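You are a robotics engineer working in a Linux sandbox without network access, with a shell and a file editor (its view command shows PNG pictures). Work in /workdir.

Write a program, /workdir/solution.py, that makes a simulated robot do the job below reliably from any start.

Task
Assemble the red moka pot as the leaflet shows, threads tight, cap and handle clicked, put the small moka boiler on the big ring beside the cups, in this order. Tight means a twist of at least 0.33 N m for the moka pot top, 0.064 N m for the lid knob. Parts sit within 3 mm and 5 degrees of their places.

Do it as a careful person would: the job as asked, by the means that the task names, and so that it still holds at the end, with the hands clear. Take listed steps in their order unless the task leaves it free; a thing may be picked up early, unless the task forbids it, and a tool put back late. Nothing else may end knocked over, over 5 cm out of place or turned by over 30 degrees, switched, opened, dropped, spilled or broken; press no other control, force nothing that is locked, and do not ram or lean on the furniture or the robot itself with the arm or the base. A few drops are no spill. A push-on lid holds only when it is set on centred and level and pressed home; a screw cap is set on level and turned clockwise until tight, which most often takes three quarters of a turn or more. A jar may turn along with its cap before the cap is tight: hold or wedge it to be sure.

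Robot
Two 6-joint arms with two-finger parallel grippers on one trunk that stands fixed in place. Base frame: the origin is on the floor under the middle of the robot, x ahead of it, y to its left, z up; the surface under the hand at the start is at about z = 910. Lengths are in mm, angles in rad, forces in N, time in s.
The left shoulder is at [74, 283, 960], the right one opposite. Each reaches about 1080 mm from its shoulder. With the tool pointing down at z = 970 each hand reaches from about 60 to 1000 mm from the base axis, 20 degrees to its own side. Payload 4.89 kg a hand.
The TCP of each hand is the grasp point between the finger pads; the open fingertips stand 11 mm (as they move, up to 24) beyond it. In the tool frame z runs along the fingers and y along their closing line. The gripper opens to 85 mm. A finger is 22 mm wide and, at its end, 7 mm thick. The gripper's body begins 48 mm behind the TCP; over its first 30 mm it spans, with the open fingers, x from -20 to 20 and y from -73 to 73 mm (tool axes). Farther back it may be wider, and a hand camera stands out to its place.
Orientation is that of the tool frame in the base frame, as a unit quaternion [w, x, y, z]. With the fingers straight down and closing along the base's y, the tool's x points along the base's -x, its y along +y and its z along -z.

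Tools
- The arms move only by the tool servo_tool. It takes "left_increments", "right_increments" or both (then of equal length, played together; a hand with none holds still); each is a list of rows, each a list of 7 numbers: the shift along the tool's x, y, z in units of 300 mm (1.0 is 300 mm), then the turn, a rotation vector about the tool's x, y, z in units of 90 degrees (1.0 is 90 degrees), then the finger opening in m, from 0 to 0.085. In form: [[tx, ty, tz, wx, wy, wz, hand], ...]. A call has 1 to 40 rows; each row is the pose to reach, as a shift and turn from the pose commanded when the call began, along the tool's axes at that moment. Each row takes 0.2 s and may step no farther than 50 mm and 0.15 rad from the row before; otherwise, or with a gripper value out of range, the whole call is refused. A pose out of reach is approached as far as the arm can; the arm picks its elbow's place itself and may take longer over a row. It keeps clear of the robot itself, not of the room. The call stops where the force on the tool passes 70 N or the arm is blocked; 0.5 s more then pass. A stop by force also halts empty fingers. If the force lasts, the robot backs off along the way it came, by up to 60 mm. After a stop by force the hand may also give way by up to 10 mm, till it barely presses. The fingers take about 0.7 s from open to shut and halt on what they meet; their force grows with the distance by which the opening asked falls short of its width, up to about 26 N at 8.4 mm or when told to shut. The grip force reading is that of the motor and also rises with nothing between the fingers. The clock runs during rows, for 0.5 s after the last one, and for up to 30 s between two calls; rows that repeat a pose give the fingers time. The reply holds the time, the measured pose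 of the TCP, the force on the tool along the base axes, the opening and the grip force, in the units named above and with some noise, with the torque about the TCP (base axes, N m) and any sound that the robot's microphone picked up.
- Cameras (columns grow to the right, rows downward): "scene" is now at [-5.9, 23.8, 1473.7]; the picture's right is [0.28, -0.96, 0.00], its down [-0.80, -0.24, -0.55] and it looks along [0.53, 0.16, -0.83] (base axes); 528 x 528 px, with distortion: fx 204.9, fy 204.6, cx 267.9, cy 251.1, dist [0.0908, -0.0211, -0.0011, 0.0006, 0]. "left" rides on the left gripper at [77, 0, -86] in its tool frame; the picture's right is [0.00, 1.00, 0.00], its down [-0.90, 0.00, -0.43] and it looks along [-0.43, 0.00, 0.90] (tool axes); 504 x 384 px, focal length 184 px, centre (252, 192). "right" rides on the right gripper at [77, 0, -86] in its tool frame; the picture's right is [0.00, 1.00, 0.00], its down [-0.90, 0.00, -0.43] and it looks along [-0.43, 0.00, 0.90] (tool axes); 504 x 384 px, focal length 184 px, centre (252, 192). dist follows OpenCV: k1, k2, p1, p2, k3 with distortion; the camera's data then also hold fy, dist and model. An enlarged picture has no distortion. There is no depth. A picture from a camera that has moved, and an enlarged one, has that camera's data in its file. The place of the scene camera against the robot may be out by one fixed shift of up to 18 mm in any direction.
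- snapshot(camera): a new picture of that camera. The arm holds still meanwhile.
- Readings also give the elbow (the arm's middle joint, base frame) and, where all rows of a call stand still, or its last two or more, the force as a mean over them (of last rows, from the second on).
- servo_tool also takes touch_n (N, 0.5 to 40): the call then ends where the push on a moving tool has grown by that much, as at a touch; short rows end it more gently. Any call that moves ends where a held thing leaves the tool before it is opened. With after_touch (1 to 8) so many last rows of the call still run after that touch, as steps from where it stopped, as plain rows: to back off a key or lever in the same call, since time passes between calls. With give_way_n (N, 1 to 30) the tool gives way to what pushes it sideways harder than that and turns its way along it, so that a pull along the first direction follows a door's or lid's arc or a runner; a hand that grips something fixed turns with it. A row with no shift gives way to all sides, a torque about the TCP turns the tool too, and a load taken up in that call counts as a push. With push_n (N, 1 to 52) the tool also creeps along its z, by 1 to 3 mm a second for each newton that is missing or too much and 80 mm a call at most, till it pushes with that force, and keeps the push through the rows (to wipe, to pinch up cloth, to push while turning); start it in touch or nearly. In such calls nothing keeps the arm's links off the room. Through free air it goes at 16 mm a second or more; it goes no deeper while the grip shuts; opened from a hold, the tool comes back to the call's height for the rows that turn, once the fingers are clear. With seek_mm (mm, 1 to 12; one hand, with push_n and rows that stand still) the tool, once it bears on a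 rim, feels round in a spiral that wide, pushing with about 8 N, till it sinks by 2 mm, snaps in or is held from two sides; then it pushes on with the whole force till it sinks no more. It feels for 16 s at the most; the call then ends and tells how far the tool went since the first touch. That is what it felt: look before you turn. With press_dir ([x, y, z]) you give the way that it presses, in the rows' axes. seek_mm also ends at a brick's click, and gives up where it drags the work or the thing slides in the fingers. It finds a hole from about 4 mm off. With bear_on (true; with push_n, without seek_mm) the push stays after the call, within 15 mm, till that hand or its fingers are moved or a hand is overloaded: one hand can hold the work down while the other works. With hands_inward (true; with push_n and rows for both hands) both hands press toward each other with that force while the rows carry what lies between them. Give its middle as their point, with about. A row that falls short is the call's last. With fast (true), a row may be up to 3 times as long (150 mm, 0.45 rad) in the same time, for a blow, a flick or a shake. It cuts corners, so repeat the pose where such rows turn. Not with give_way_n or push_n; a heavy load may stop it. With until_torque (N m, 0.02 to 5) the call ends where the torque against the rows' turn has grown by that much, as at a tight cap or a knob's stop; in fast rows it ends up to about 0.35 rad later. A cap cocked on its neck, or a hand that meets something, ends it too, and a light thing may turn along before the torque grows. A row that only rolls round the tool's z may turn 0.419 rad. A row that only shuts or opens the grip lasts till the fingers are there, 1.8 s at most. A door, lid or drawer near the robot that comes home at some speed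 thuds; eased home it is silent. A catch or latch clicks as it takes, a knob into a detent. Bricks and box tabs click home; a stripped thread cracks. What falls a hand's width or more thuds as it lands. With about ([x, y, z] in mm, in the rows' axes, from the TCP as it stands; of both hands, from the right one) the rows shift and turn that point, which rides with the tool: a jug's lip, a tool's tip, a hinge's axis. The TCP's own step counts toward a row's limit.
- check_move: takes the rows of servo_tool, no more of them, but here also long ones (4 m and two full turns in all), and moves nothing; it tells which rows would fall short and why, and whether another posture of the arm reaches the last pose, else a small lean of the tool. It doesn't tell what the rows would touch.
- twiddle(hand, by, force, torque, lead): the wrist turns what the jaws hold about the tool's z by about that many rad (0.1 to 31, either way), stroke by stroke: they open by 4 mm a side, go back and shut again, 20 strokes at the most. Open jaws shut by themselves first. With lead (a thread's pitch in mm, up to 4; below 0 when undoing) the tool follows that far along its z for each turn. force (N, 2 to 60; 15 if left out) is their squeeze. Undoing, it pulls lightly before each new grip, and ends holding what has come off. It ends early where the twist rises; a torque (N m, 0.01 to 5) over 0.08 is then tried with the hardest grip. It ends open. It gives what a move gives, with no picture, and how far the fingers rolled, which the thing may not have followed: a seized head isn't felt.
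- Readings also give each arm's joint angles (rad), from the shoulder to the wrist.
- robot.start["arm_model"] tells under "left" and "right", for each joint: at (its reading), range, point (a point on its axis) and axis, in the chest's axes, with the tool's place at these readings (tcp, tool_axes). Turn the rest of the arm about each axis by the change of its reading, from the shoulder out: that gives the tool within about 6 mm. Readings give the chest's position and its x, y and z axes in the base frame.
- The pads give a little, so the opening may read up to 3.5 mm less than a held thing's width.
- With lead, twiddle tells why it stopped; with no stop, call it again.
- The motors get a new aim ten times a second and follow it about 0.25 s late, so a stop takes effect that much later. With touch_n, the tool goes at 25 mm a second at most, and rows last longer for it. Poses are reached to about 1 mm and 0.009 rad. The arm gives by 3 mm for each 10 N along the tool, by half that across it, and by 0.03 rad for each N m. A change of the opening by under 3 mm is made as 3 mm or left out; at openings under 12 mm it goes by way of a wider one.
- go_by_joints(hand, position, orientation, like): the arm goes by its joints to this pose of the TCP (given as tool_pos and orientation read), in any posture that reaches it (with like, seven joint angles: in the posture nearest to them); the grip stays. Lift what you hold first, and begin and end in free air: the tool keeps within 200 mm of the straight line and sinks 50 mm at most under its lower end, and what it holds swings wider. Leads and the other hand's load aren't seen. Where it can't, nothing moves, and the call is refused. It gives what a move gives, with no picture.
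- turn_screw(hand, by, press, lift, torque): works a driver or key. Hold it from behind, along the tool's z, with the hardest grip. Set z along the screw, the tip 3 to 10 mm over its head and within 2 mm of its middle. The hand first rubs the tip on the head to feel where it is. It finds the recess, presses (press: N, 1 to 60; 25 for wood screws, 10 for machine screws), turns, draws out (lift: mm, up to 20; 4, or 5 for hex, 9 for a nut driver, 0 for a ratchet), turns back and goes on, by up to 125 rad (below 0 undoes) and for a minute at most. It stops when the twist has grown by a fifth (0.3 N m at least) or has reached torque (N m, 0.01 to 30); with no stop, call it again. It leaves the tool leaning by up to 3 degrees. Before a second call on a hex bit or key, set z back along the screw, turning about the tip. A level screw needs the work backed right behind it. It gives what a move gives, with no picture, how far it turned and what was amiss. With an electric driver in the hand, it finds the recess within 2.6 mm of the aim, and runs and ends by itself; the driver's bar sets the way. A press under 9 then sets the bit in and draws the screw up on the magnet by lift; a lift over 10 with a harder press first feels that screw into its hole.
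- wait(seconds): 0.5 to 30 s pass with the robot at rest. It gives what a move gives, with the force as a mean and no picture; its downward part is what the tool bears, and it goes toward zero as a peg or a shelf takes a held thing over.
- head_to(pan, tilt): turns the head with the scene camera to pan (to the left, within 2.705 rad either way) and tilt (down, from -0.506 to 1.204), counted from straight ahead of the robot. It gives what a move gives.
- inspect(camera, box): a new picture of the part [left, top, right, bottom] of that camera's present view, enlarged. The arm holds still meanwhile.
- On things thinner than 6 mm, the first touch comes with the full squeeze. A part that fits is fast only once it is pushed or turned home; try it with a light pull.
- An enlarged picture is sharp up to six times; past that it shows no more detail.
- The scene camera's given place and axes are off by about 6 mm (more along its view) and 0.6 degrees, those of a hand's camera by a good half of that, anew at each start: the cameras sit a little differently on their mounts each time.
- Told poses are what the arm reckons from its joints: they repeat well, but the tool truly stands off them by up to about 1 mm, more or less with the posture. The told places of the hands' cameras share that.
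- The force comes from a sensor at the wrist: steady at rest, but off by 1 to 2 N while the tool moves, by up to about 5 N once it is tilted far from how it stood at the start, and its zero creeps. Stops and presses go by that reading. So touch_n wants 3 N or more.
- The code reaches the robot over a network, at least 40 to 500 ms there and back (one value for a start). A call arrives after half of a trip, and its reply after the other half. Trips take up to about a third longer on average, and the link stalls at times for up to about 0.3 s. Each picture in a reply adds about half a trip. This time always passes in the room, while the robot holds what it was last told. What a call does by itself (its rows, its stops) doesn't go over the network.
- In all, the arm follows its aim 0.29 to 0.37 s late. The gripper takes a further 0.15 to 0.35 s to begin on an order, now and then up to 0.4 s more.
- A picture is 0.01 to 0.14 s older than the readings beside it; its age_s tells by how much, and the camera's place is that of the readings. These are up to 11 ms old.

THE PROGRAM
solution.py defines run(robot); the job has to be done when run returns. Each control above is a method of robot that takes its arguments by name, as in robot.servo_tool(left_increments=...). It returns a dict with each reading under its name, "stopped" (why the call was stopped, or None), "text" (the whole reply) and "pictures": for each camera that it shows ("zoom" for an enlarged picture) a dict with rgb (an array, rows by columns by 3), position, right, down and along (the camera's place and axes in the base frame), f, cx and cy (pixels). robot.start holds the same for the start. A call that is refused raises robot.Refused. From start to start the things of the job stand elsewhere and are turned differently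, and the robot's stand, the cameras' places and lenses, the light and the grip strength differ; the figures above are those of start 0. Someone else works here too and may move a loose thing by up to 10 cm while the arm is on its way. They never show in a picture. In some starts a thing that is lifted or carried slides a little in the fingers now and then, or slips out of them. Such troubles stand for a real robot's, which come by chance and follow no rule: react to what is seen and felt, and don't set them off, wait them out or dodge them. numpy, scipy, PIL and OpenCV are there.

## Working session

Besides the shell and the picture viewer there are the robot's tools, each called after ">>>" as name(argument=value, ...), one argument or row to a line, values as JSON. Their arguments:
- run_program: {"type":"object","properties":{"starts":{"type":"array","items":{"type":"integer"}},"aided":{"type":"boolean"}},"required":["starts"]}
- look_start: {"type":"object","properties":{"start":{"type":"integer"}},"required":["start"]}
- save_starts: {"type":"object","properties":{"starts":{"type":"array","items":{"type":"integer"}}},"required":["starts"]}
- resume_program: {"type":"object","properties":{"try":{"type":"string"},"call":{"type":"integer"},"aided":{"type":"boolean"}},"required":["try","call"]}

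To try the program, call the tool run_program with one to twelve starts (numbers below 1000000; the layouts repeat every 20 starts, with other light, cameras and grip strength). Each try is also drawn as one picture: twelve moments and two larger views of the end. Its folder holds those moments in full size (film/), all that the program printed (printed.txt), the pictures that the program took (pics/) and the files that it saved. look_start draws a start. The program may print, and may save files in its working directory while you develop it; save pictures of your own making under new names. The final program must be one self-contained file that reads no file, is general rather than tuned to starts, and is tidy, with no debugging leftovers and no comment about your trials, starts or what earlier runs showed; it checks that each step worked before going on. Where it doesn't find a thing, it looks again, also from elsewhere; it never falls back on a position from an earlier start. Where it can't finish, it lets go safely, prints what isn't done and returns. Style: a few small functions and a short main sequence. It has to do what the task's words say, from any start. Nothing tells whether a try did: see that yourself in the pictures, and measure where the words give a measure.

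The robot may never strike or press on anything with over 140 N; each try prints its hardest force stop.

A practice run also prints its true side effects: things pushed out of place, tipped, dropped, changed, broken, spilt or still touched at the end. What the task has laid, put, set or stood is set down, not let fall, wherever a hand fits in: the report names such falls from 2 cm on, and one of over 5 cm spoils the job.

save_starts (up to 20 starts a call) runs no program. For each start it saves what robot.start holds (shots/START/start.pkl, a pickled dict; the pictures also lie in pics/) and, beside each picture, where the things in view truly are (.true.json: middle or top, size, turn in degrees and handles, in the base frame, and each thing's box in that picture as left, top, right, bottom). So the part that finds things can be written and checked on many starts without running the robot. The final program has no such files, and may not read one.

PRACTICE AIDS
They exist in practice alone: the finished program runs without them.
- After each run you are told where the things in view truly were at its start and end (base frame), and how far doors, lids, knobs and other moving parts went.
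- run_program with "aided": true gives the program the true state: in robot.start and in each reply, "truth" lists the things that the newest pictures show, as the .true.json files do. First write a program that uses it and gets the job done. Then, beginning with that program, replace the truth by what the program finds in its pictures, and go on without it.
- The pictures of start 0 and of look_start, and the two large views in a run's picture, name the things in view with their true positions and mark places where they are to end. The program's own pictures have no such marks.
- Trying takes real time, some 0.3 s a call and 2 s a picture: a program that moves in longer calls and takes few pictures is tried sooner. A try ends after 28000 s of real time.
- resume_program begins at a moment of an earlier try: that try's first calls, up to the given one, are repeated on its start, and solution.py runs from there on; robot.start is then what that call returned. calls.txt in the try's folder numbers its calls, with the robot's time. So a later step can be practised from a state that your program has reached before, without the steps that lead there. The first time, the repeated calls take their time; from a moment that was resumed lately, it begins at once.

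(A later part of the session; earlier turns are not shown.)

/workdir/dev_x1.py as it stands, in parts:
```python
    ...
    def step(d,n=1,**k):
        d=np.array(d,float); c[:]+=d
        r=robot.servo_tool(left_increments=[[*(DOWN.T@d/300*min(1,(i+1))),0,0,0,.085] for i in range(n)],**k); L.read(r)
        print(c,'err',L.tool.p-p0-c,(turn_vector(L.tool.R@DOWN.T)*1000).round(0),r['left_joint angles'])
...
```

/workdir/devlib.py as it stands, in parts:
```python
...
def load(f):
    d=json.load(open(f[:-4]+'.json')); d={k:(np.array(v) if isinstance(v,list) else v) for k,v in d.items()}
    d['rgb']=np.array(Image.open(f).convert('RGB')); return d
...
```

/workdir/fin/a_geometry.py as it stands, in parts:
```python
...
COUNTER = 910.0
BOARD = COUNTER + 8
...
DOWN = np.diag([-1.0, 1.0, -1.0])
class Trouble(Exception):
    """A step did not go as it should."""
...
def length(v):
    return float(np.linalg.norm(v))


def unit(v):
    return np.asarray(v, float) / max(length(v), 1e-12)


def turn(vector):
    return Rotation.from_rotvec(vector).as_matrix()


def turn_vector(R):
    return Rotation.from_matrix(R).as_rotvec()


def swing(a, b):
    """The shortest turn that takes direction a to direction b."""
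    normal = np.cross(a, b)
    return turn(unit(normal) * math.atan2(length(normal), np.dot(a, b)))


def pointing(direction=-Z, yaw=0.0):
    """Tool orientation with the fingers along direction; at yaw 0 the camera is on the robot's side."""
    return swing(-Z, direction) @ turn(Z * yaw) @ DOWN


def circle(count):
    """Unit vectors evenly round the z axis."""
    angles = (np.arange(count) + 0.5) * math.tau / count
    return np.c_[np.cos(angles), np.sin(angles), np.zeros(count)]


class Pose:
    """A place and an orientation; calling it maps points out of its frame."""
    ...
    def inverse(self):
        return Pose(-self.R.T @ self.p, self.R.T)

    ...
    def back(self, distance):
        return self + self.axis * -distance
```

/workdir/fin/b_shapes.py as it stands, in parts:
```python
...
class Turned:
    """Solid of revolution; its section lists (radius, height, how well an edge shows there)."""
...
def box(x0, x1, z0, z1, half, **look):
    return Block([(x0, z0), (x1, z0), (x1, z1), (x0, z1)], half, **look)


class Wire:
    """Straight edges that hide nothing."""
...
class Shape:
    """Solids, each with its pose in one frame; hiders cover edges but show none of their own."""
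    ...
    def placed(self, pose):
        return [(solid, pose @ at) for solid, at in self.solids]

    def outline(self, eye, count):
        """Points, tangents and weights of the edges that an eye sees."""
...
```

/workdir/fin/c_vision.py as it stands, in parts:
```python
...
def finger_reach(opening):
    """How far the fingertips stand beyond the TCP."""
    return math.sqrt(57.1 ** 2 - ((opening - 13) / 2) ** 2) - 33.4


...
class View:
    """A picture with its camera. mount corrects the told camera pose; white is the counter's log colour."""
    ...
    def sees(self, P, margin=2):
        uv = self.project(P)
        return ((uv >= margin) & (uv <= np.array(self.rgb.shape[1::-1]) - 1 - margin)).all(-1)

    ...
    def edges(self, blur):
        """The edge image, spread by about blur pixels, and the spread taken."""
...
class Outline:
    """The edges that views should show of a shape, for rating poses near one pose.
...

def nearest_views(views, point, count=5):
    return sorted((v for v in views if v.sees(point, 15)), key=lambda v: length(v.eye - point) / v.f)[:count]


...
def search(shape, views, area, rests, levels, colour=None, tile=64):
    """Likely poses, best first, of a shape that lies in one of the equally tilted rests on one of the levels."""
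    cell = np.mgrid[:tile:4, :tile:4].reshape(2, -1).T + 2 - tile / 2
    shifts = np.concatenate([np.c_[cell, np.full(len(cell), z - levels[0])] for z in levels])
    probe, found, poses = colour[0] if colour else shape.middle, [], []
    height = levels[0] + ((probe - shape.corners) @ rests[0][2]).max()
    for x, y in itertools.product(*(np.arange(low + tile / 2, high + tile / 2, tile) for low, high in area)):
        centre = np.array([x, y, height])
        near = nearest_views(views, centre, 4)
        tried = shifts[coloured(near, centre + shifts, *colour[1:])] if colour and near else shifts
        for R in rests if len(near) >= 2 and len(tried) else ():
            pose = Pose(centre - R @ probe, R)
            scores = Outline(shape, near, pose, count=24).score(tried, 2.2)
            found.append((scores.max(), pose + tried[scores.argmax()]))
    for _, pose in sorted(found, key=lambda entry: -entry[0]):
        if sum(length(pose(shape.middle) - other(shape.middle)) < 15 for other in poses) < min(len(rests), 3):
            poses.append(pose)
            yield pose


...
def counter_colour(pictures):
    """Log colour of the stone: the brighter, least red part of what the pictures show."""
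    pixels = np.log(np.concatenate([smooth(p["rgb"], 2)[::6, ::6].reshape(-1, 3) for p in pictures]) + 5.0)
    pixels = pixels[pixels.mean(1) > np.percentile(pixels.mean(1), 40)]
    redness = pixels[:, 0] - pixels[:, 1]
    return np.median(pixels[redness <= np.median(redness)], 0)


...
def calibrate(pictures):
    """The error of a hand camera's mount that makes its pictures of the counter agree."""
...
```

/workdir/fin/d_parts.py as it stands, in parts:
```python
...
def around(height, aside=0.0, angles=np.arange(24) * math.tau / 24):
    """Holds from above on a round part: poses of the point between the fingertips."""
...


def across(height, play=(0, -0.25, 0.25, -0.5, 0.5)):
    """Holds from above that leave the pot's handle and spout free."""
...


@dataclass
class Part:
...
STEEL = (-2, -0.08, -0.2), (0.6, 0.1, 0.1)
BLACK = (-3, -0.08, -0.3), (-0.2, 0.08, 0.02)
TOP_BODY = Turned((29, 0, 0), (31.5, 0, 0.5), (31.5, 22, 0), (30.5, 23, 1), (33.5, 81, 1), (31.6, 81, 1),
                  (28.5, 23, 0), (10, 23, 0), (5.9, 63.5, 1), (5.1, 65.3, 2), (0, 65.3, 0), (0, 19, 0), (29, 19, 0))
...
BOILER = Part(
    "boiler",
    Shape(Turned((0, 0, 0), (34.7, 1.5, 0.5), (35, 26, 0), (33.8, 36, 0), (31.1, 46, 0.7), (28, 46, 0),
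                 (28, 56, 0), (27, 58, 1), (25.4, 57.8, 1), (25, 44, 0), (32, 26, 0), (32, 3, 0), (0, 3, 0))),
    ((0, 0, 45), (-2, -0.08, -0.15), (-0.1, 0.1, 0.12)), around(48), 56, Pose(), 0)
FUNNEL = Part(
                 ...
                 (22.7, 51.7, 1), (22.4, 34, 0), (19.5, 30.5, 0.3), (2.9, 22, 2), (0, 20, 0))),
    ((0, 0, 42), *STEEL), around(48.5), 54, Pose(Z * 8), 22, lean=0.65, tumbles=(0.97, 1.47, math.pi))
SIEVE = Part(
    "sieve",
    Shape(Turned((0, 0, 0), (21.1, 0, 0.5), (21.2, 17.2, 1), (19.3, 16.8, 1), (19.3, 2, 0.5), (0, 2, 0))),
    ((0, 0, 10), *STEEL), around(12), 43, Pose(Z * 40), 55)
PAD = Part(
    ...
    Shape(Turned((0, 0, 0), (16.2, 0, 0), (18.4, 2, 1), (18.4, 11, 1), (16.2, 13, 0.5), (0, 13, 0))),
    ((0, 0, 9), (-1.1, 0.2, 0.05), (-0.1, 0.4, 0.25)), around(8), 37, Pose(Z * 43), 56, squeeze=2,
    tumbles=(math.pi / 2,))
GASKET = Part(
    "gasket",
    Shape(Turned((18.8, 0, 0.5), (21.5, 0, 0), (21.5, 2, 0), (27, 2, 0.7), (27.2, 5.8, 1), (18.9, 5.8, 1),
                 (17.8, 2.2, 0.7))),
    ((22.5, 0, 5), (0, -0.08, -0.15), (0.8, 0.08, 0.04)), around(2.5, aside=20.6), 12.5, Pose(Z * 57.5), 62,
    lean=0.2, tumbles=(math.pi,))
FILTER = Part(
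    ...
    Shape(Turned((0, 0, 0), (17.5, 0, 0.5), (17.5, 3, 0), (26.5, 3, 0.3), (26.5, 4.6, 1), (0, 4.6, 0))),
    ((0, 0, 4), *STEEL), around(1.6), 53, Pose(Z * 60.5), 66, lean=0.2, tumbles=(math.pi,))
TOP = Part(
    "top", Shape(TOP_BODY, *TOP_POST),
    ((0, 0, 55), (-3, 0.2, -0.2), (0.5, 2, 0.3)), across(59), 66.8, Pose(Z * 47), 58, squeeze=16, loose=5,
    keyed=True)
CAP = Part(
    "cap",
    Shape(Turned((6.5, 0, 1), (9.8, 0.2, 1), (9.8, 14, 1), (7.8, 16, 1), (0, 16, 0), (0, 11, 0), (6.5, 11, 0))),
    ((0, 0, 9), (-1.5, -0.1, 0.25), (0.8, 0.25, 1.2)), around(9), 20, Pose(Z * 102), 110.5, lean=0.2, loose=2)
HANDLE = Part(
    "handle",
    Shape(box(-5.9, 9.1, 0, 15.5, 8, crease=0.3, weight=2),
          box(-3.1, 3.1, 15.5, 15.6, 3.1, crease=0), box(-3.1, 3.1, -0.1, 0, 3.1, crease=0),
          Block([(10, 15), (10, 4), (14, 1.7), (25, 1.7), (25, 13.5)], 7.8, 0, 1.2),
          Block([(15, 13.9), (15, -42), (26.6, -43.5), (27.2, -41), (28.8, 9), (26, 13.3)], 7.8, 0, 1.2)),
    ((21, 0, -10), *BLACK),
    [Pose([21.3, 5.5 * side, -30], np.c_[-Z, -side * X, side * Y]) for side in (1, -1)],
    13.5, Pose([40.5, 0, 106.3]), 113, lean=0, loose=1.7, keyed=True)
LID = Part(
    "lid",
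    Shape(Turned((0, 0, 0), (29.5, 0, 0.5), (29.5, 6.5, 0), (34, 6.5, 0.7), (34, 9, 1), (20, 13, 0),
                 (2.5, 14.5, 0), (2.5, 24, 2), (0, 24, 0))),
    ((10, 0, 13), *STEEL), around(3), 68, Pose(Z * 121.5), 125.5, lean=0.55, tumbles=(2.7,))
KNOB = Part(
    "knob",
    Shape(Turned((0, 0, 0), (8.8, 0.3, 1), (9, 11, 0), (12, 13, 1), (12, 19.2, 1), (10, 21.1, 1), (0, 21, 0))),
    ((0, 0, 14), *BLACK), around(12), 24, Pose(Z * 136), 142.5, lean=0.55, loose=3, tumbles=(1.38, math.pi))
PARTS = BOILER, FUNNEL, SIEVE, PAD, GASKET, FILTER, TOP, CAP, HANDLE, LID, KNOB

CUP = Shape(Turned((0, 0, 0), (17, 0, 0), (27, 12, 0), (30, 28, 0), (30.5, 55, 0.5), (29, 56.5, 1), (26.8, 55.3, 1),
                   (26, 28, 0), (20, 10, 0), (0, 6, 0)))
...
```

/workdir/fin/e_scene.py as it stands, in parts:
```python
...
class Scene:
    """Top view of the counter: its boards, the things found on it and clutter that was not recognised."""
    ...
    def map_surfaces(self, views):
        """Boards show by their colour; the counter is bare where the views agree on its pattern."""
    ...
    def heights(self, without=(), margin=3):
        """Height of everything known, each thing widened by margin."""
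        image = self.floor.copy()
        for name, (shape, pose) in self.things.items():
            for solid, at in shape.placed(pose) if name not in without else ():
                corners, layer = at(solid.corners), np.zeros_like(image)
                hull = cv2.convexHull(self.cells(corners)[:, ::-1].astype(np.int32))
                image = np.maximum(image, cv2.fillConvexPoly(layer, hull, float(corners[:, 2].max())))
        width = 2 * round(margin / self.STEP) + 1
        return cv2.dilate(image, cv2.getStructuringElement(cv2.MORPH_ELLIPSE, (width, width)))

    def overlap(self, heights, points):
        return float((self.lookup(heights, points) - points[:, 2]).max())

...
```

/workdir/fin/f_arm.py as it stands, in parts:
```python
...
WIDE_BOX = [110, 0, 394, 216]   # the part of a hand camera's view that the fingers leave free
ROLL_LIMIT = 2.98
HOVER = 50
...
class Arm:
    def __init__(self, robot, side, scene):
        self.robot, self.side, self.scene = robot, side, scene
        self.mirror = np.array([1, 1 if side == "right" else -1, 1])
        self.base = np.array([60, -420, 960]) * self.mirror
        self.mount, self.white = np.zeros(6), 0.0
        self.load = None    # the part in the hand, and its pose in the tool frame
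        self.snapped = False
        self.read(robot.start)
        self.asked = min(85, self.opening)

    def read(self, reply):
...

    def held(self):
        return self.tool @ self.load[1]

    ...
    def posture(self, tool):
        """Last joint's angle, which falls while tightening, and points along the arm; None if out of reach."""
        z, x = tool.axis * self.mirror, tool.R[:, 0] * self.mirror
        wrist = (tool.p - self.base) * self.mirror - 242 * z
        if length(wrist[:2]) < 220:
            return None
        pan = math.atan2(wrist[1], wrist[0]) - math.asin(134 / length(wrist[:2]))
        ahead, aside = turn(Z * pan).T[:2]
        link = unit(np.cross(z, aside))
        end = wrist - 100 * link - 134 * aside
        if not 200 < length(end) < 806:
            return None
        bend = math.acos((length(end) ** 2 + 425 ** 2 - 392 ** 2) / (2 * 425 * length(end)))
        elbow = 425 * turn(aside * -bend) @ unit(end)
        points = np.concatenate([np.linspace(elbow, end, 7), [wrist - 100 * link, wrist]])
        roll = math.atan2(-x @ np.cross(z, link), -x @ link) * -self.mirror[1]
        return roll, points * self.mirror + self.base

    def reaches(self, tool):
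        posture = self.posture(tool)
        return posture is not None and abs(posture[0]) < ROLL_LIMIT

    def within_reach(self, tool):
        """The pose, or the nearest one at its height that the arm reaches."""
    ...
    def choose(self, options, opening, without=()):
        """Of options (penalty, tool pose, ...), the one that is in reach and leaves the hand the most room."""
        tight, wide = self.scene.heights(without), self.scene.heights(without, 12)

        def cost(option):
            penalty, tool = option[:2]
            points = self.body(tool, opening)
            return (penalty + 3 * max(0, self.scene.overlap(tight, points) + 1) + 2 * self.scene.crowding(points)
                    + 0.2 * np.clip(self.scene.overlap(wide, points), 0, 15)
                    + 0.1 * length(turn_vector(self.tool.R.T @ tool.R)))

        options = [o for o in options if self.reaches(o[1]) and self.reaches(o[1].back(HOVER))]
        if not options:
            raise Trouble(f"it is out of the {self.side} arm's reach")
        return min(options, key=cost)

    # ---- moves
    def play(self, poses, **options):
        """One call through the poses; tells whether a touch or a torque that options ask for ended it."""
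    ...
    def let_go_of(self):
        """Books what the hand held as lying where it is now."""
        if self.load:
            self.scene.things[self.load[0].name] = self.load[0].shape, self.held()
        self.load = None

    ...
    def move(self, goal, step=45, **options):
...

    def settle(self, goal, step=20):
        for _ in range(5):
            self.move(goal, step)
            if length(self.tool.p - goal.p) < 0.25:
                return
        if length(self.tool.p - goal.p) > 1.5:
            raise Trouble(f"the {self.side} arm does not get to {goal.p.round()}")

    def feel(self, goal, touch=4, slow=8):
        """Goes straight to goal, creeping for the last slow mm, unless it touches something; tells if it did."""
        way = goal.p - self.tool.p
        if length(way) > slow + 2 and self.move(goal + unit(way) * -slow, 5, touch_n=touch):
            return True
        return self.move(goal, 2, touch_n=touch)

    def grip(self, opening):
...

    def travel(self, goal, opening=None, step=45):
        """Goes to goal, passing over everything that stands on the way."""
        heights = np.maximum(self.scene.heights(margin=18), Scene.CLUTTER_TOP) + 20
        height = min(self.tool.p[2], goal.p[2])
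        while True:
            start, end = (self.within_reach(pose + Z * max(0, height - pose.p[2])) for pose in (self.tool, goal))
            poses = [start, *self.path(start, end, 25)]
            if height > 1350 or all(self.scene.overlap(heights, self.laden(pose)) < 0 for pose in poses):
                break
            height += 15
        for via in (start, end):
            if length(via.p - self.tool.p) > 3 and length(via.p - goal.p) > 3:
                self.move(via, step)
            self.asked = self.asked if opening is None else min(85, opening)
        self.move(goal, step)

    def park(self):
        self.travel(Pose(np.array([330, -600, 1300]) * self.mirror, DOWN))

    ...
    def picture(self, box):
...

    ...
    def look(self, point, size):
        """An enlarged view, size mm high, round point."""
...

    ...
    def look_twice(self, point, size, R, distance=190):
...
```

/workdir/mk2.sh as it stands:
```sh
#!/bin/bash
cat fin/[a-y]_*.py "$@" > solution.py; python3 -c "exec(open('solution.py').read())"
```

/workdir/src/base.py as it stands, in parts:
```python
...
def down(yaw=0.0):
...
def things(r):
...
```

```bash
cd /workdir; cp -r fin fin_031; python3 - <<'EOF'
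def edit(f,*pairs):
    s=open(f).read()
    for a,b in pairs:
        assert s.count(a)==1,(f,a,s.count(a))
        s=s.replace(a,b)
    open(f,'w').write(s)
edit('fin/c_vision.py',
('''def nearest_views(views, point, count=5):
    return sorted((v for v in views if v.sees(point, 15)), key=lambda v: length(v.eye - point) / v.f)[:count]''',
'''def nearest_views(views, points, count=5):
    views = [view for view in views if view.sees(points).mean() > 0.8]
    return sorted(views, key=lambda view: length(view.eye - points.mean(0)) / view.f)[:count]'''),
('''near = nearest_views(views, centre, 4)''','''near = nearest_views(views, centre + (shape.corners - probe) @ rests[0].T, 4)'''))
edit('fin/e_scene.py',
('''        for name, (shape, pose) in self.things.items():
            for solid, at in shape.placed(pose) if name not in without else ():''',
'''        for thing, pose in self.things.items():
            for solid, at in thing.shape.placed(pose) if thing not in without else ():'''),
('''    def overlap(self, heights, points):''','''    def vacant(self, thing, pose):
        """Whether the thing could lie there, on the counter and not inside another."""
        middle = pose(thing.shape.middle)
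        return COUNTER - 6 < pose(thing.shape.corners)[:, 2].min() < BOARD + 13 and all(
            length((at(other.shape.middle) - middle)[:2]) > min(thing.shape.size, other.shape.size, 70) * 0.6
            for other, at in self.things.items() if other is not thing)

    def overlap(self, heights, points):'''))
s=open('fin/d_parts.py').read()
i=s.index('@dataclass'); j=s.index('STEEL =')
s=s[:i]+'''@dataclass(eq=False)
class Thing:
    name: str
    shape: Shape
    colour: tuple = None    # a point on it, and the least and most of View.colours there
    holds: list = None
    width: float = 0        # between the fingers
    seat: Pose = Pose()     # in the finished pot, from the boiler's foot
    host: "Thing" = None    # the part that takes it
    entered: float = 0      # its foot sinks below this height only if it goes in
    lean: float = 0.35      # most lean of the hand with which it can still be put in
    squeeze: float = 10
    loose: float = 0        # how much higher it sits before it is screwed or pressed home
    rests: tuple = (0, math.pi / 2, math.pi)    # tilts at which it can lie, the usual one first
    keyed: bool = False     # whether its turn about its own axis shows


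'''+s[j:]
s=s.replace(' = Part(',' = Thing(')
open('fin/d_parts.py','w').write(s)
edit('fin/d_parts.py',
('around(48), 56, Pose(), 0)','around(48), 56)'),
('Pose(Z * 8), 22, lean=0.65, tumbles=(0.97, 1.47, math.pi))','Pose(Z * 8), BOILER, 22, lean=0.65,\n    rests=(0, 0.97, 1.47, math.pi))'),
('Pose(Z * 40), 55)','Pose(Z * 40), FUNNEL, 55)'),
('''Pose(Z * 43), 56, squeeze=2,
    tumbles=(math.pi / 2,))''','''Pose(Z * 43), SIEVE, 56,
    squeeze=2, rests=(0, math.pi / 2))'''),
('''Pose(Z * 57.5), 62,
    lean=0.2, tumbles=(math.pi,))''','''Pose(Z * 57.5),
    FUNNEL, 62, lean=0.2, rests=(0, math.pi))'''),
('Pose(Z * 60.5), 66, lean=0.2, tumbles=(math.pi,))','Pose(Z * 60.5), GASKET, 66, lean=0.2, rests=(0, math.pi))'),
('''Pose(Z * 47), 58, squeeze=16, loose=5,
    keyed=True)''','''Pose(Z * 47), BOILER, 56.5, squeeze=16,
    loose=5, keyed=True)'''),
('Pose(Z * 102), 110.5, lean=0.2, loose=2)','Pose(Z * 102), TOP, 109, lean=0.2,\n    loose=2)'),
('((21, 0, -10), *BLACK)','((21, 0, -10), (-1.42, -0.08, -0.3), (-0.2, 0.08, 0.02))'),
('Pose([40.5, 0, 106.3]), 113, lean=0, loose=1.7, keyed=True)','Pose([40.5, 0, 106.3]), TOP, 113, lean=0.2, loose=1.7, rests=(-math.pi / 2, math.pi / 2), keyed=True)'),
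('Pose(Z * 121.5), 125.5, lean=0.55, tumbles=(2.7,))','Pose(Z * 121.5), TOP, 125.5, lean=0.55, rests=(0, 2.7))'),
('''((0, 0, 14), *BLACK), around(12), 24, Pose(Z * 136), 142.5, lean=0.55, loose=3, tumbles=(1.38, math.pi))''',
'''((0, 0, 14), (-3, -0.08, -0.3), (-0.1, 0.08, 0.02)), around(12), 24, Pose(Z * 136), LID, 142.5, lean=0.55,
    loose=3, rests=(0, 1.38, math.pi))'''),
('BLACK = (-3, -0.08, -0.3), (-0.2, 0.08, 0.02)\n',''))
s=open('fin/d_parts.py').read()
s=s[:s.index('CUP = Shape(')]+'''SOCKET_HOLDS = [Pose([6.5, 0, 3], turn(Z * angle) @ DOWN) for angle in (math.pi, 0)]
SOCKET_WIDTH = 16

CUPS = [Thing("cup", Shape(Turned((0, 0, 0), (17, 0, 0), (27, 12, 0), (30, 28, 0), (30.5, 55, 0.5), (29, 56.5, 1),
                                  (26.8, 55.3, 1), (26, 28, 0), (20, 10, 0), (0, 6, 0))), rests=(0,)) for _ in range(2)]
RING = Shape(Turned((110.3, 0, 1), (114.2, 0, 1)))
LEAFLET = Thing("leaflet", Shape(*[(box(19 * k - 5, 160, 0, 33.2 * (k + 1), 210), Pose(-210 * Y)) for k in range(8)]))
LEAFLET_CORNER = Shape(Wire((0, -100, 0), (0, 0, 0), (58, 0, 100)), Wire((0, 0, 0), (193, 0, 0), (193, -50, 0)))


def assembly(parts):
    """The pot as it is with these parts put together."""
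    shape = Shape(*(solid for part in parts for solid in part.shape.placed(part.seat)))
    if TOP in parts:
        return Thing("pot", shape, ((0, 0, 90), *TOP.colour[1:]), across(100, (0,)), TOP.width, squeeze=TOP.squeeze,
                     rests=(0,), keyed=True)
    return Thing("pot", shape, None, BOILER.holds, BOILER.width, rests=(0,))


def among(part, parts):
    """The part's shape, with the other parts at their seats hiding its edges."""
    return Shape(*part.shape.solids, hiders=[solid for other in parts if other is not part
                                             for solid in other.shape.placed(part.seat.inverse() @ other.seat)])
'''
open('fin/d_parts.py','w').write(s)
edit('fin/f_arm.py',
('''        self.mount, self.white = np.zeros(6), 0.0
''','''        self.home = Pose((60, -900, 1300) if side == "right" else (330, 600, 1300), DOWN)
        self.other_shoulder = np.array((175, 350) if side == "right" else (190, -457))
        self.mount, self.white = np.zeros(6), 0.0
'''),
('''        return posture is not None and abs(posture[0]) < ROLL_LIMIT
''','''        return bool(posture) and abs(posture[0]) < ROLL_LIMIT and length(tool.p[:2] - self.other_shoulder) > 260
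'''),
('''        """Of options (penalty, tool pose, ...), the one that is in reach and leaves the hand the most room."""''',
'''        """Of options (penalty, tool pose, ...), the one in reach that leaves the hand most room, with its cost."""'''),
('''        def cost(option):
            penalty, tool = option[:2]
            points''','''        def cost(penalty, tool):
            points'''),
('''        options = [o for o in options if self.reaches(o[1]) and self.reaches(o[1].back(HOVER))]
        if not options:
            raise Trouble(f"it is out of the {self.side} arm's reach")
        return min(options, key=cost)
''','''        return min(((cost(penalty, tool), tool, *rest) for penalty, tool, *rest in options
                    if self.reaches(tool) and self.reaches(tool.back(HOVER))),
                   key=lambda option: option[0], default=(math.inf, None, None))
'''),
('''self.scene.things[self.load[0].name] = self.load[0].shape, self.held()''','''self.scene.things[self.load[0]] = self.held()'''),
('''        for _ in range(5):
            self.move(goal, step)
            if length(self.tool.p - goal.p) < 0.25:
                return
        if length(self.tool.p - goal.p) > 1.5:
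            raise Trouble(f"the {self.side} arm does not get to {goal.p.round()}")

    def feel(self, goal, touch=4, slow=8):
        """Goes straight to goal, creeping for the last slow mm, unless it touches something; tells if it did."""
        way = goal.p - self.tool.p
        if length(way) > slow + 2 and self.move(goal + unit(way) * -slow, 5, touch_n=touch):
            return True
        return self.move(goal, 2, touch_n=touch)
''','''        """Goes to goal, and takes out what is left sideways by the wrist, whose steps are the finest."""
        for _ in range(3):
            self.move(goal, step)
            if length(self.tool.p - goal.p) < 1.2 and length(turn_vector(self.tool.R.T @ goal.R)) < 0.01:
                break
        else:
            if length(self.tool.p - goal.p) > 2.5:
                raise Trouble(f"the {self.side} arm does not get to {goal.p.round()}")
        for _ in range(3):
            off = np.r_[self.tool.inverse()(goal.p)[:2], 0]
            if length(off) > 0.25:
                self.play([self.tool @ Pose(off, swing(Z, unit(off + WRIST * Z)))])

    def feel(self, way, touch=4, slow=8):
        """Goes straight by way, creeping for the last slow mm, unless it touches something; tells if it did."""
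        direction, end = unit(way), unit(way) @ (self.tool.p + way)
        if length(way) > slow + 2 and self.move(self.tool + (way - direction * slow), 5, touch_n=touch):
            return True
        return self.move(self.tool + direction * (end - direction @ self.tool.p), 2, touch_n=touch)

    def twist(self, angle, push):
        """Turns clockwise while pushing down; gives the torque that is left standing."""
        count = math.ceil(angle / 0.14)
        self.play([self.tool @ Pose(R=turn(Z * angle * min(1, k / count))) for k in range(1, count + 4)], push_n=push)
        return self.torque[2]

    def ease(self):
        """Takes the push off what the hand bears on."""
        for _ in range(4):
            if self.force[2] > 3:
                self.move(self.tool + Z * 0.4 * self.force[2], 5)
'''),
('''        self.travel(Pose(np.array([330, -600, 1300]) * self.mirror, DOWN))''','''        if length(self.tool.p - self.home.p) > 10:
            self.travel(self.home)'''),
('''ROLL_LIMIT = 2.98''','''WRIST = 242     # behind the TCP
ROLL_LIMIT = 2.98'''),
('- 242 * z','- WRIST * z'),
('height > 1350','height > 1300'))
EOF
cat > fin/g_search.py <<'EOF'


# ---------------------------------------------------------------- finding things

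AREA = (260, 940), (-450, 640)
SURVEY = {  # place of the tool, its outward tilt and its yaw
    "left": [(480, 500, 1230, 0, 0), (640, 480, 1230, 0, 0), (560, 360, 1230, 0, 1.5), (620, 300, 1150, -0.4, 0),
             (480, 300, 1150, 0.4, 0), (540, 250, 1100, 0, -2.2), (520, 150, 1230, 0, -1.5), (640, 130, 1230, 0, 0),
             (470, 100, 1230, 0, 0), (480, -130, 1230, 0, 0)],
    "right": [(420, -400, 1280, 0, 0), (560, -420, 1280, 0, 0), (470, -270, 1240, 0, 0), (520, -100, 1230, 0, 1.5),
              (540, 50, 1100, 0, 2.2), (480, 50, 1150, 0.4, 0), (580, 30, 1150, -0.4, 0), (520, -50, 1230, 0, -1.5),
              (680, -100, 1230, 0, 0), (780, -50, 1250, 0.3, 0), (780, -250, 1250, 0.3, 0), (700, -300, 1250, 0, 0)]}
SEEN = 0.28     # least score at which a shape counts as seen
SURE = 0.36


def best(fits):
    return max(fits, key=lambda entry: entry[1], default=(None, 0))


def fit_thing(thing, views, pose, spread=3, tilt=0.15, shape=None, **options):
    """fit, for a thing that may be turned any way about its axis; the top's post tells its turn."""
    shape = shape or thing.shape
    if thing.keyed and thing is not HANDLE:
        pose = fit(shape, views, pose, (spread, spread, 3, tilt, tilt, 0), **options)[0]
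        post = Shape(*(solid for solid in shape.solids if isinstance(solid[0], Block)), hiders=shape.hiders)
        turned = [pose @ Pose(R=turn(Z * angle)) for angle in np.arange(60) * math.tau / 60]
        outlines = [Outline(post, views, at, count=16) for at in turned]
        pose = turned[np.argmax([outline.score(np.zeros((1, 3)), 1.2)[0] * outline.total for outline in outlines])]
    return fit(shape, views, pose, (spread, spread, 3, tilt, tilt, 0.1 * thing.keyed), **options)


def sightings(thing, views, area, tilts, by_colour=True):
    """Poses at which the views may show the thing, with their scores."""
    levels = (COUNTER + 1, BOARD, BOARD + 8) if thing.shape.height < 8 else (COUNTER + 1, BOARD)
    for tilt in tilts:
        count = 24 if math.sin(abs(tilt)) > 0.1 else 1
        rests = [turn(Z * k * math.tau / count) @ turn(X * tilt) for k in range(count)]
        for pose in itertools.islice(search(thing.shape, views, area, rests, levels, by_colour and thing.colour), 8):
            yield fit_thing(thing, nearest_views(views, pose(thing.shape.corners)), pose, blur=2, fine=0.5, starts=8)


def flat_sightings(shape, views, area, yaws, level):
    """The same for a shape that stands level at a known height."""
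    for pose in itertools.islice(search(shape, views, area, [turn(Z * yaw) for yaw in yaws], (level,)), 10):
        yield fit(shape, nearest_views(views, pose(shape.corners)), pose, (3, 3, 1, 0, 0, 0.05 * (len(yaws) > 1)),
                  blur=2, fine=0.5, starts=8)


def find(scene, things, views, area, tumbled=(), by_colour=True):
    """Books the things where the views show them; where several fit one place, the best fit takes it."""
    found = [(score, thing, pose) for thing in things for pose, score
             in sightings(thing, views, area, thing.rests if thing in tumbled else thing.rests[:1], by_colour)]
    for thing in things:
        scene.things.pop(thing, None)
    for score, thing, pose in sorted(found, key=lambda entry: -entry[0]):
        if score > SEEN and thing not in scene.things and scene.vacant(thing, pose):
            scene.things[thing] = pose
EOF
cat > fin/h_job.py <<'EOF'


# ---------------------------------------------------------------- the job

ATTEMPTS = 8
LEANS = 0, 0.18, -0.18, 0.35, -0.35, 0.52, -0.52
NUDGES = np.concatenate([np.zeros((1, 3)), circle(6)[[0, 3, 1, 4, 2, 5]], 2.2 * circle(8)])


def tool_at(pose, hold, width):
    """The tool's pose for a hold on a thing that lies at pose."""
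    return (pose @ hold).back(finger_reach(width))


class Job:
    def __init__(self, robot):
        self.scene = Scene()
        self.things = self.scene.things
        self.arms = self.left, self.right = [Arm(robot, side, self.scene) for side in ("left", "right")]
        self.built, self.pot, self.ring = [BOILER], BOILER, None
        self.attempt, self.random = 0, np.random.default_rng(0)

    def other(self, arm):
        return self.right if arm is self.left else self.left

    def persist(self, step, *args):
        """Repeats a step until it has worked."""
        for self.attempt in range(ATTEMPTS):
            try:
                return step(*args)
            except Trouble as trouble:
                problem = str(trouble)
                print(f"{problem}; trying again")
                for arm in self.arms:
                    arm.withdraw()
        raise Trouble(problem)

    # ---- looking

    def look_over(self, calibrating=False):
        """Wide views of the whole counter from both hands."""
        views = []
        for arm in self.right, self.left:
            self.other(arm).park()
            pictures, shift = [], self.random.uniform(-30, 30, 3) * (1, 1, 0) * min(self.attempt, 1)
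            for *place, tilt, yaw in SURVEY[arm.side]:
                tool = Pose(place + shift, pointing(X * tilt - Z, yaw))
                arm.travel(tool)
                arm.play([tool])
                pictures.append(arm.picture(WIDE_BOX))
            if calibrating:
                arm.mount, arm.white = calibrate(pictures), counter_colour(pictures)
            views += [View(picture, arm.mount, arm.white) for picture in pictures]
        return views

    def survey(self):
        """Maps the counter and finds the leaflet, the parts, the cups and the ring."""
        for arm in self.arms:
            arm.move(arm.tool + Z * max(0, 1280 - arm.tool.p[2]))
        views = self.look_over(calibrating=True)
        self.scene.map_surfaces(views)
        pose, score = best(flat_sightings(LEAFLET_CORNER, views, ((280, 700), (-650, -150)),
                                          np.arange(-0.35, 0.36, 0.05), COUNTER))
        if score < SEEN:
            raise Trouble("the leaflet is not to be seen")
        self.things[LEAFLET] = pose
        find(self.scene, [*PARTS, *CUPS], views, AREA)
        missing = [part for part in PARTS if part not in self.things]
        find(self.scene, missing, views, AREA, tumbled=missing)
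        cups = [self.things[cup].p for cup in CUPS if cup in self.things]
        rings = [pose for pose, score in flat_sightings(RING, views, ((560, 1050), (-800, 200)), [0], COUNTER + 2)
                 if score > SURE and any(length(pose.p - cup) < 400 for cup in cups)]
        if not rings or BOILER not in self.things:
            raise Trouble("the boiler or the big ring beside the cups is not to be seen")
        self.ring = min(rings, key=lambda ring: length(ring.p - np.mean(cups, 0)))

    def look_for(self, thing, arm):
        """Searches for a thing that is not where it was: round that place first, then everywhere."""
        if thing in self.things:
            place = np.r_[self.things.pop(thing).p[:2], COUNTER]
            views = []
            for shift in circle(4) * 70:
                tool = arm.within_reach(Pose(place + shift + (30, 0, 260), DOWN))
                arm.travel(tool)
                arm.play([tool])
                views.append(View(arm.picture(WIDE_BOX), arm.mount, arm.white))
            area = [(max(low, middle - 160), middle + 160) for middle, (low, _) in zip(place, AREA)]
            find(self.scene, [thing], views, area, tumbled=[thing])
        if thing not in self.things:
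            in_hand = [arm.load[0] for arm in self.arms if arm.load]
            loose = [part for part in (self.pot, *PARTS[len(self.built):], *CUPS) if part not in in_hand]
            find(self.scene, loose, self.look_over(), AREA, tumbled=[thing], by_colour=self.attempt < ATTEMPTS / 2)

    def place_of(self, thing):
        if thing not in self.things:
            self.look_for(thing, self.left)
        if thing not in self.things:
            raise Trouble(f"the {thing.name} is not to be seen")
        return self.things[thing]

    def locate(self, thing, arm, views, shape=None):
        """Books the thing where close views show it; if they do not, looks for it and starts the step anew."""
        pose, score = fit_thing(thing, views, self.things[thing], shape=shape)
        if score < SURE:
            pose, score = fit_thing(thing, views, self.things[thing], 8, 0.25, shape, blur=3, starts=64)
        newest = Outline(shape or thing.shape, views[-1:], pose).score(np.zeros((1, 3)), 0.5)[0]
        if min(score, newest) < SEEN:
            self.look_for(thing, arm)
            raise Trouble(f"the {thing.name} was not where it had been seen")
        self.things[thing] = pose
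        return pose

    def check_hold(self, arm):
        """Measures how the held thing lies in the hand."""
        thing, pose = arm.load[0], arm.held()
        view = arm.look(pose(thing.shape.middle), thing.shape.size + 24)
        close = fit(thing.shape, [view], pose, (1, 0.5, 1, 0.02, 0.05, 0.02), arm.tool.R, blur=1)
        far = fit(thing.shape, [view], pose, (5, 1, 5, 0.06, 0.25, 0.1), arm.tool.R, starts=64)
        pose, score = far if far[1] > close[1] + 0.05 else close
        if score < SEEN:
            arm.let_go_of()
            arm.grip(thing.width + 12)
            raise Trouble(f"the {thing.name} is not in the hand")
        arm.load = thing, arm.tool.inverse() @ pose

    # ---- taking and setting down

    def grasps(self, thing):
        """Options (penalty, tool pose, hold) for taking the thing where it lies."""
        for hold, lean in itertools.product(thing.holds, LEANS):
            if abs(lean) <= thing.lean:
                hold = hold @ Pose(-5 * Z, turn(Y * lean)) @ Pose(Z * (5 + 4 * abs(lean)))
                tool = tool_at(self.things[thing], hold, thing.width)
                if tool.axis[2] < -0.6:
                    yield 10 * abs(lean) + self.attempt * self.random.random(), tool, hold

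    def take(self, thing, arms=None):
        """Picks the thing up and gives the arm that holds it."""
        pose, opening, size = self.place_of(thing), min(85, thing.width + 12), 1.25 * thing.shape.size + 20
        cost, tool, _, arm = min(((*arm.choose(self.grasps(thing), opening, [thing]), arm) for arm in arms or self.arms),
                                 key=lambda choice: choice[0] + 6 * (choice[3] is self.right))
        if tool is None:
            raise Trouble(f"the {thing.name} is out of reach")
        self.other(arm).park()
        arm.asked = opening
        views = arm.look_twice(pose(thing.shape.middle), size, tool.R)
        pose = self.locate(thing, arm, views)
        _, tool, hold = arm.choose(self.grasps(thing), opening, [thing])
        if tool is None:
            raise Trouble(f"the {thing.name} is out of reach")
        arm.travel(tool.back(HOVER))
        arm.play([tool.back(HOVER)])
        pose = self.locate(thing, arm, views + [arm.look(pose(thing.shape.middle), size)])
        arm.close_on(tool_at(pose, hold, thing.width), thing.width, thing.squeeze, HOVER - 15)
        inside = arm.tool.inverse() @ self.things.pop(thing)
        arm.load = thing, inside + Y * -inside(hold.p)[1]
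        arm.move(arm.tool + Z * 15, 5)
        return arm

    def set_down(self, arm, place):
        """Stands what the arm holds at place, turned any way that suits the hand."""
        thing, inside = arm.load
        options = [(0, Pose(place, turn(Z * yaw)) @ inside.inverse(), yaw) for yaw in np.arange(24) * math.tau / 24]
        tool = arm.choose(options, arm.asked)[1]
        if tool is None:
            raise Trouble(f"{place.round()} is out of reach")
        arm.travel(tool + Z * 15)
        arm.settle(tool + Z * 6)
        if not arm.feel(Z * -20, slow=20):
            raise Trouble(f"the {thing.name} finds no ground")
        arm.release(thing.width + 10)

    # ---- assembling

    def seat_of(self, part, arm, R):
        """Looks at the pot with the tool turned to R and gives the part's seat."""
        point = self.place_of(self.pot)(part.seat.p * (0.5, 0.5, 0) + Z * max(50, part.entered - 5))
        views = arm.look_twice(point, 110, R)
        pot = self.locate(self.pot, arm, views).upright()
        host = fit(among(part.host, self.built), views, pot @ part.host.seat,
                   (1, 1, 0, 0, 0, 0.03 * part.host.keyed), blur=1)[0]
        return host @ part.host.seat.inverse() @ part.seat

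    def put_in(self, arm, part):
        """Lowers the held part into its seat, feeling round for it if it lands on a rim, and lets go."""
        self.other(arm).park()
        self.check_hold(arm)
        seat = self.place_of(self.pot).upright() @ part.seat
        spins = [Pose(R=turn(Z * yaw)) for yaw in np.arange(1 if part is HANDLE else 24) * math.tau / 24]
        _, tool, spin = arm.choose([(0, seat @ spin @ arm.load[1].inverse(), spin) for spin in spins], arm.asked,
                                   [self.pot])
        if tool is None:
            raise Trouble("the pot is out of reach")
        seat = self.seat_of(part, arm, tool.R) @ spin
        above = part.entered + 9 - part.seat.p[2]
        arm.travel(seat @ arm.load[1].inverse() + Z * (above + 40))
        self.check_hold(arm)
        tool = seat @ arm.load[1].inverse()
        for nudge in NUDGES:
            arm.settle(tool + nudge + Z * above, 8)
            if not arm.feel(Z * -(above + 4), slow=40):
                raise Trouble(f"the {part.name} met nothing at its seat")
            if arm.held().p[2] - seat.p[2] < part.entered - part.seat.p[2]:
                return arm.release(arm.opening + 7)
            arm.move(arm.tool + Z * 6)
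        raise Trouble(f"the {part.name} does not go in")

    def sits(self, part, arm, loose=0.0):
        """Whether the part is seen at its seat, or up to loose above it; books it where it is seen."""
        seat = self.place_of(self.pot).upright() @ part.seat
        start = self.things[part].upright() if part is TOP else seat
        views = arm.look_twice(seat(part.shape.middle * (1, 1, 0) + Z * 0.8 * part.shape.height),
                               part.shape.size + 35, pointing(yaw=0) if arm.load else arm.upright())
        pose, score = fit_thing(part, views, Pose(seat.p + Z * loose / 2, start.R), 2, 0.1, among(part, self.built))
        if score < SEEN:
            return False
        self.things[part] = pose
        off = pose.p - seat.p
        return pose.tilt < 0.06 and length(off[:2]) < 5 and -2.5 < off[2] < loose + 1.6

    def hand_over(self, giver):
        """The handle lies flat: one hand offers it, and the other takes it by its socket."""
        taker = self.other(giver)
        self.check_hold(giver)
        R = pointing((Y - Z) * giver.mirror, math.pi / 2 * giver.mirror[1])
        giver.travel(Pose((450, -40, 1080), R) @ Pose(-giver.load[1].p))
        self.check_hold(giver)
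        seat = self.place_of(self.pot).upright() @ HANDLE.seat
        holds = [hold for hold in SOCKET_HOLDS
                 if all(taker.reaches(tool_at(pose, hold, SOCKET_WIDTH)) for pose in (seat, giver.held()))]
        if not holds:
            raise Trouble("the handle cannot be handed over")
        pose, views = giver.held(), []
        tool = tool_at(pose, holds[0], SOCKET_WIDTH)
        taker.travel(tool.back(130), SOCKET_WIDTH + 14)
        for shift in (-50, -30, -70), (-10, 40, -70), (0, 0, -35):
            taker.settle(tool @ Pose(shift), 45)
            views.append(taker.look(pose((10, 0, -5)), 85))
        pose, score = fit(HANDLE.shape, views, pose, (2, 2, 2, 0.05, 0.05, 0.05))
        if score < SEEN:
            taker.move(tool.back(130))
            raise Trouble("the handle is not seen in the other hand")
        taker.close_on(tool_at(pose, holds[0], SOCKET_WIDTH), SOCKET_WIDTH, SOCKET_WIDTH, 22)
        inside = taker.tool.inverse() @ pose
        giver.load, taker.load = None, (HANDLE, inside + Y * -inside(holds[0].p)[1])
        giver.grip(HANDLE.width + 12)
        giver.move(giver.tool.back(90), 20)
        return taker

    def click(self, arm, part, hold, pushes):
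        """Presses on the part with the closed fingers until it is heard to snap home."""
        tool = tool_at(self.things[part].upright(), hold, 0) if hold else None
        arm.travel(tool.back(25), 0)
        arm.settle(tool.back(8))
        if not arm.feel(Z * -14, slow=14):
            raise Trouble(f"the {part.name} is not there to be pressed")
        for push in pushes:
            if not arm.snapped:
                arm.play([arm.tool] * 4, push_n=push)
        arm.ease()
        arm.move(arm.tool + Z * 30)
        if not arm.snapped:
            raise Trouble(f"the {part.name} does not click")

    def regrip(self, arm, part):
        """Takes the seated part from straight above, with the last joint wound back as far as it goes."""
        holds = across(62, (0,)) if part is TOP else part.holds
        tools = [tool_at(self.things[part].upright(), hold, part.width) for hold in holds]
        tool = max(filter(arm.reaches, tools), key=lambda tool: arm.posture(tool)[0], default=None)
        if tool is None:
            raise Trouble(f"the {part.name} is out of reach")
        arm.travel(tool.back(30), part.width + 10)
        arm.settle(tool.back(26))
        zero = arm.torque[2]
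        if arm.feel(Z * -26):
            raise Trouble(f"the fingers land on the {part.name}")
        if part is TOP:
            arm.grip(72)
            arm.feel(Z * -45, 5, slow=15)
        arm.grip(part.width - part.squeeze - 4)
        arm.load = part, arm.tool.inverse() @ self.things.pop(part).upright()
        return zero

    def screw(self, arm, part, push, step, tight, limit):
        """Turns the part, pressed down so that the rest holds still, until the twist stays at tight."""
        firm = 0
        for _ in range(math.ceil(limit / step)):
            if arm.load and arm.posture(arm.tool)[0] < step - ROLL_LIMIT:
                arm.release(part.width + 10)
            if not arm.load:
                self.zero = self.regrip(arm, part)
            torque = arm.twist(step, push) - self.zero
            firm = firm + 1 if torque > tight else 0
            if firm == 2:
                return True
        return False

    def fasten(self, arm, part):
        if part is CAP:
            self.click(arm, part, Pose(Z * 16, turn(Z * 0) @ DOWN), (12, 16, 20, 24, 30))
        elif part is HANDLE:
            hold = min(SOCKET_HOLDS, key=lambda hold: length((self.things[part] @ hold).R - arm.tool.R))
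            self.click(arm, part, hold + Z * 12.5, (8, 12, 16, 20, 24, 28, 32))
        elif part is TOP:
            self.screw(arm, part, 8, 0.7, 0.11, 2.2 * math.tau)
            if not self.screw(arm, part, 42, 0.2, 0.42, math.tau):
                raise Trouble("the top does not get tight")
            self.face_robot(arm)
        elif part is KNOB:
            if not self.screw(arm, part, 10, 0.9, 0.08, 6 * math.tau):
                raise Trouble("the knob does not get tight")
            arm.release(part.width + 10)

    def face_robot(self, arm):
        """Turns the pot, held by its top, so that the post faces the robot, and lets go."""
        arm.ease()
        post = arm.held().R[:, 0]
        angles = math.pi - math.atan2(post[1], post[0]) + np.array([0, 0.2, -0.2])
        tools = [Pose(arm.tool.p, turn(Z * angle) @ arm.tool.R) for angle in angles]
        arm.move(next(filter(arm.reaches, tools), arm.tool))
        arm.release(TOP.width + 10)

    def install(self, part):
        """One step of the leaflet."""
        arm = next((arm for arm in self.arms if arm.load and arm.load[0] is part), None)
        if arm or not self.on_pot(part):
            arm = arm or self.take(part)
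            if part is HANDLE and abs(arm.load[1].axis[2]) < 0.7:
                arm = self.hand_over(arm)
            arm.snapped = False
            self.put_in(arm, part)
        else:
            arm = self.left if length(self.right.tool.p - self.right.home.p) < 10 else self.right
        if not self.sits(part, arm, part.loose):
            raise Trouble(f"the {part.name} does not sit right")
        if part.loose:
            self.fasten(arm, part)
            if not self.sits(part, arm):
                raise Trouble(f"the {part.name} is not home")
        pose, pot = self.things.pop(part), self.things.pop(self.pot)
        self.built.append(part)
        self.pot = assembly(self.built)
        self.things[self.pot] = pose @ part.seat.inverse() if part is TOP else pot

    def on_pot(self, part):
        return part in self.things and length(self.things[part].p - self.place_of(self.pot)(part.seat.p)) < 12

    def carry(self):
        """Stands the pot in the middle of the ring."""
        arm = next((arm for arm in self.arms if arm.load), None) or self.take(self.pot, [self.right])
        self.set_down(arm, self.ring.p)
        pose = self.locate(self.pot, arm, arm.look_twice(self.things[self.pot](Z * 110), 140, arm.upright()))
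        if length((pose.p - self.ring.p)[:2]) > 3 or pose.tilt > 0.05:
            raise Trouble("the pot is not in the middle of the ring")


def run(robot):
    job = Job(robot)
    job.persist(job.survey)
    for part in PARTS[1:]:
        job.persist(job.install, part)
    job.persist(job.carry)
    for arm in job.arms:
        arm.park()
EOF
python3 - <<'EOF'
s=open('/workdir/fin/f_arm.py').read()
a='''    def travel(self, goal'''
b='''    def close_on(self, tool, width, squeeze, approach):
        """Comes in along the fingers from approach mm back, and grips."""
        self.settle(tool.back(approach))
        if self.feel(tool.axis * (tool.axis @ (tool.p - self.tool.p))):
            if length(tool.p - self.tool.p) > 3:
                raise Trouble("the fingers land on something")
            self.move(self.tool.back(1.5))
        self.grip(width - squeeze)
        if abs(self.opening - width + 0.5) > 4.5:
            self.grip(width + 12)
            raise Trouble("the fingers do not close on the thing as they should")

    def release(self, opening):
        """Lets go of what stands on something, and draws the fingers out."""
        self.ease()
        thing, pose = self.load[0], self.held()
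        self.let_go_of()
        self.grip(opening)
        depth = ((self.tool(Z * finger_reach(self.opening)) - pose(thing.shape.corners)) @ self.tool.axis).max()
        self.move(self.tool.back(max(depth, 0) + 15), 15)

    def withdraw(self):
        """Backs out of whatever the hand was at."""
        if self.tool.p[2] < 1130:
            self.move(self.within_reach(self.tool + Z * 45 if self.load else self.tool.back(45)), 15)

    def upright(self):
        """The tool's orientation, pointing straight down."""
        return swing(self.tool.axis, -Z) @ self.tool.R

    def travel(self, goal'''
assert s.count(a)==1
open('/workdir/fin/f_arm.py','w').write(s.replace(a,b))
EOF
cat > dev_log.py <<'EOF'


import pickle, time, sys, traceback
np.set_printoptions(precision=2, suppress=True, linewidth=200)
NAMES={'boiler':'small moka boiler','pot':'small moka boiler','funnel':'moka pot funnel','sieve':'sieve insert','coffee pad':'coffee pad','gasket':'rubber gasket','filter disc':'filter disc','top':'moka pot top','cap':'splash cap','handle':'moka pot handle','lid':'moka pot lid','knob':'lid knob'}
LOG=[]; TRUTH={}; WHEN={}; COUNT=[0,0,0]; TRACE=open('trace.txt','w'); T0=time.time()
def say(*a): print('  #',*a,file=TRACE,flush=True)
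_print=print
def print(*a,**k):
    _print(*a,**k)
    if 'file' not in k: _print('## ',*a,file=TRACE,flush=True)
class Spy:
    def __init__(s,robot): s.r=robot; s.start=robot.start; s.Refused=robot.Refused; s.note(robot.start)
    def note(s,r):
        t=r.get('truth') or []
        for x in (t['things'] if isinstance(t,dict) else t): TRUTH[x['name']]=x; WHEN[x['name']]=COUNT[1]
    def __getattr__(s,k):
        def call(**kw):
            r=getattr(s.r,k)(**kw); COUNT[1]+=1; s.note(r)
            if k=='inspect': r['pictures']['zoom']['n']=COUNT[0]; COUNT[0]+=1
            h=kw.get('camera') or ('left' if 'left_increments' in kw else 'right')
            e=' | '.join(x for x in r['text'].split('\n') if not x.startswith(('clock','left_','right_','chest','head pan')) and 'joints allow' not in x)
            if k=='servo_tool': print(COUNT[1],r['clock'],h[0],len(kw[h+'_increments']),' '.join(f'{a}={b}' for a,b in kw.items() if 'incr' not in a),r[h+'_tool_pos'],'F',r[h+'_ft_force'],'T',r[h+'_ft_torque'],'g',r[h+'_opening'],r[h+'_grasp_force'],'J6',r[h+'_joint angles'][-1],e[:150],file=TRACE,flush=True)
            else: print(COUNT[1],k,h,COUNT[0]-1,file=TRACE,flush=True)
            return r
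        return call
_init=View.__init__
def _vinit(self,picture,*a,**k): _init(self,picture,*a,**k); self.n=picture.get('n')
View.__init__=_vinit
def vdump(v): return dict(n=v.n,eye=v.eye,axes=v.axes,f=v.f,centre=v.centre,white=v.white,hand=v.hand and (v.hand[0].p,v.hand[0].R,v.hand[1]))
def record(kind,name,views,pose,score,**more):
    LOG.append(dict(kind=kind,name=name,views=[vdump(v) for v in views],p=pose.p,R=pose.R,score=score,call=COUNT[1],truth=TRUTH.get(NAMES.get(name,name)),**more))
    pickle.dump(LOG,open('log.pkl','wb'))
def tr(name):
    n=NAMES.get(name,name); t=TRUTH.get(n)
    return f"true {t['centre'][:2]} foot {t['centre'][2]-t['size'][2]/2} tilt {t['tilt']} yaw {t['yaw']}"+('' if WHEN[n]>=COUNT[1]-6 else ' (old)') if t else ''
_fit=fit
def fit(shape,views,pose,spread,axes=None,**k):
    q,sc=_fit(shape,views,pose,spread,axes,**k)
    if k.get('starts')!=8:
        f=sys._getframe(1); c=f.f_code.co_name; L=f.f_locals
        if c=='fit_thing': c=f.f_back.f_code.co_name
        thing=L.get('thing') or L.get('part') or HANDLE
        if c=='seat_of': thing=thing.host
        A=np.eye(3) if axes is None else axes
        say(f'{c} {thing.name} {sc:.2f} at',q.p.round(1),'d',(A.T@(q.p-pose.p)).round(1),'rot',np.degrees(A.T@turn_vector(q.R@pose.R.T)).round(1),f'tilt {math.degrees(q.tilt):.1f} yaw {math.degrees(math.atan2(q.R[1,0],q.R[0,0])):.0f}',tr(thing.name))
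        record(c,thing.name,views,q,sc,p0=pose.p,R0=pose.R,built=COUNT[2])
    return q,sc
_find=find
def find(scene,things,views,area,tumbled=(),by_colour=True):
    t=time.time(); _find(scene,things,views,area,tumbled,by_colour)
    if things: record('survey','all',views,Pose(),0,T=dict(TRUTH),things=[x.name for x in things],area=area,found={k.name:(v.p,v.R) for k,v in scene.things.items()})
    for x in things:
        q=scene.things.get(x); say('find',x.name,q and (q.p.round(1),round(math.degrees(q.tilt))),tr(x.name))
    say('find took',round(time.time()-t))
def traced(cls,name):
    f=getattr(cls,name)
    def g(self,*a,**k):
        if cls is Job: COUNT[2]=len(self.built)
        say('>',name,*[getattr(x,'name',getattr(x,'side','')) for x in a],f'real {time.time()-T0:.0f} cpu {time.process_time():.0f}')
        return f(self,*a,**k)
    setattr(cls,name,g)
for _n in ('install','take','put_in','sits','hand_over','click','screw','regrip','set_down','carry','look_for'): traced(Job,_n)
_release=Arm.release
def _rel(self,o): say('release',self.load[0].name,'foot',self.held().p.round(1),'tilt',round(math.degrees(self.held().tilt),1)); _release(self,o)
Arm.release=_rel
_run=run
def run(robot):
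    try: _run(Spy(robot))
    except Exception: print(traceback.format_exc()[-900:])
    print('real',round(time.time()-T0),'cpu',round(time.process_time()))
EOF
./mk2.sh dev_log.py
```

```text
(no output)
```

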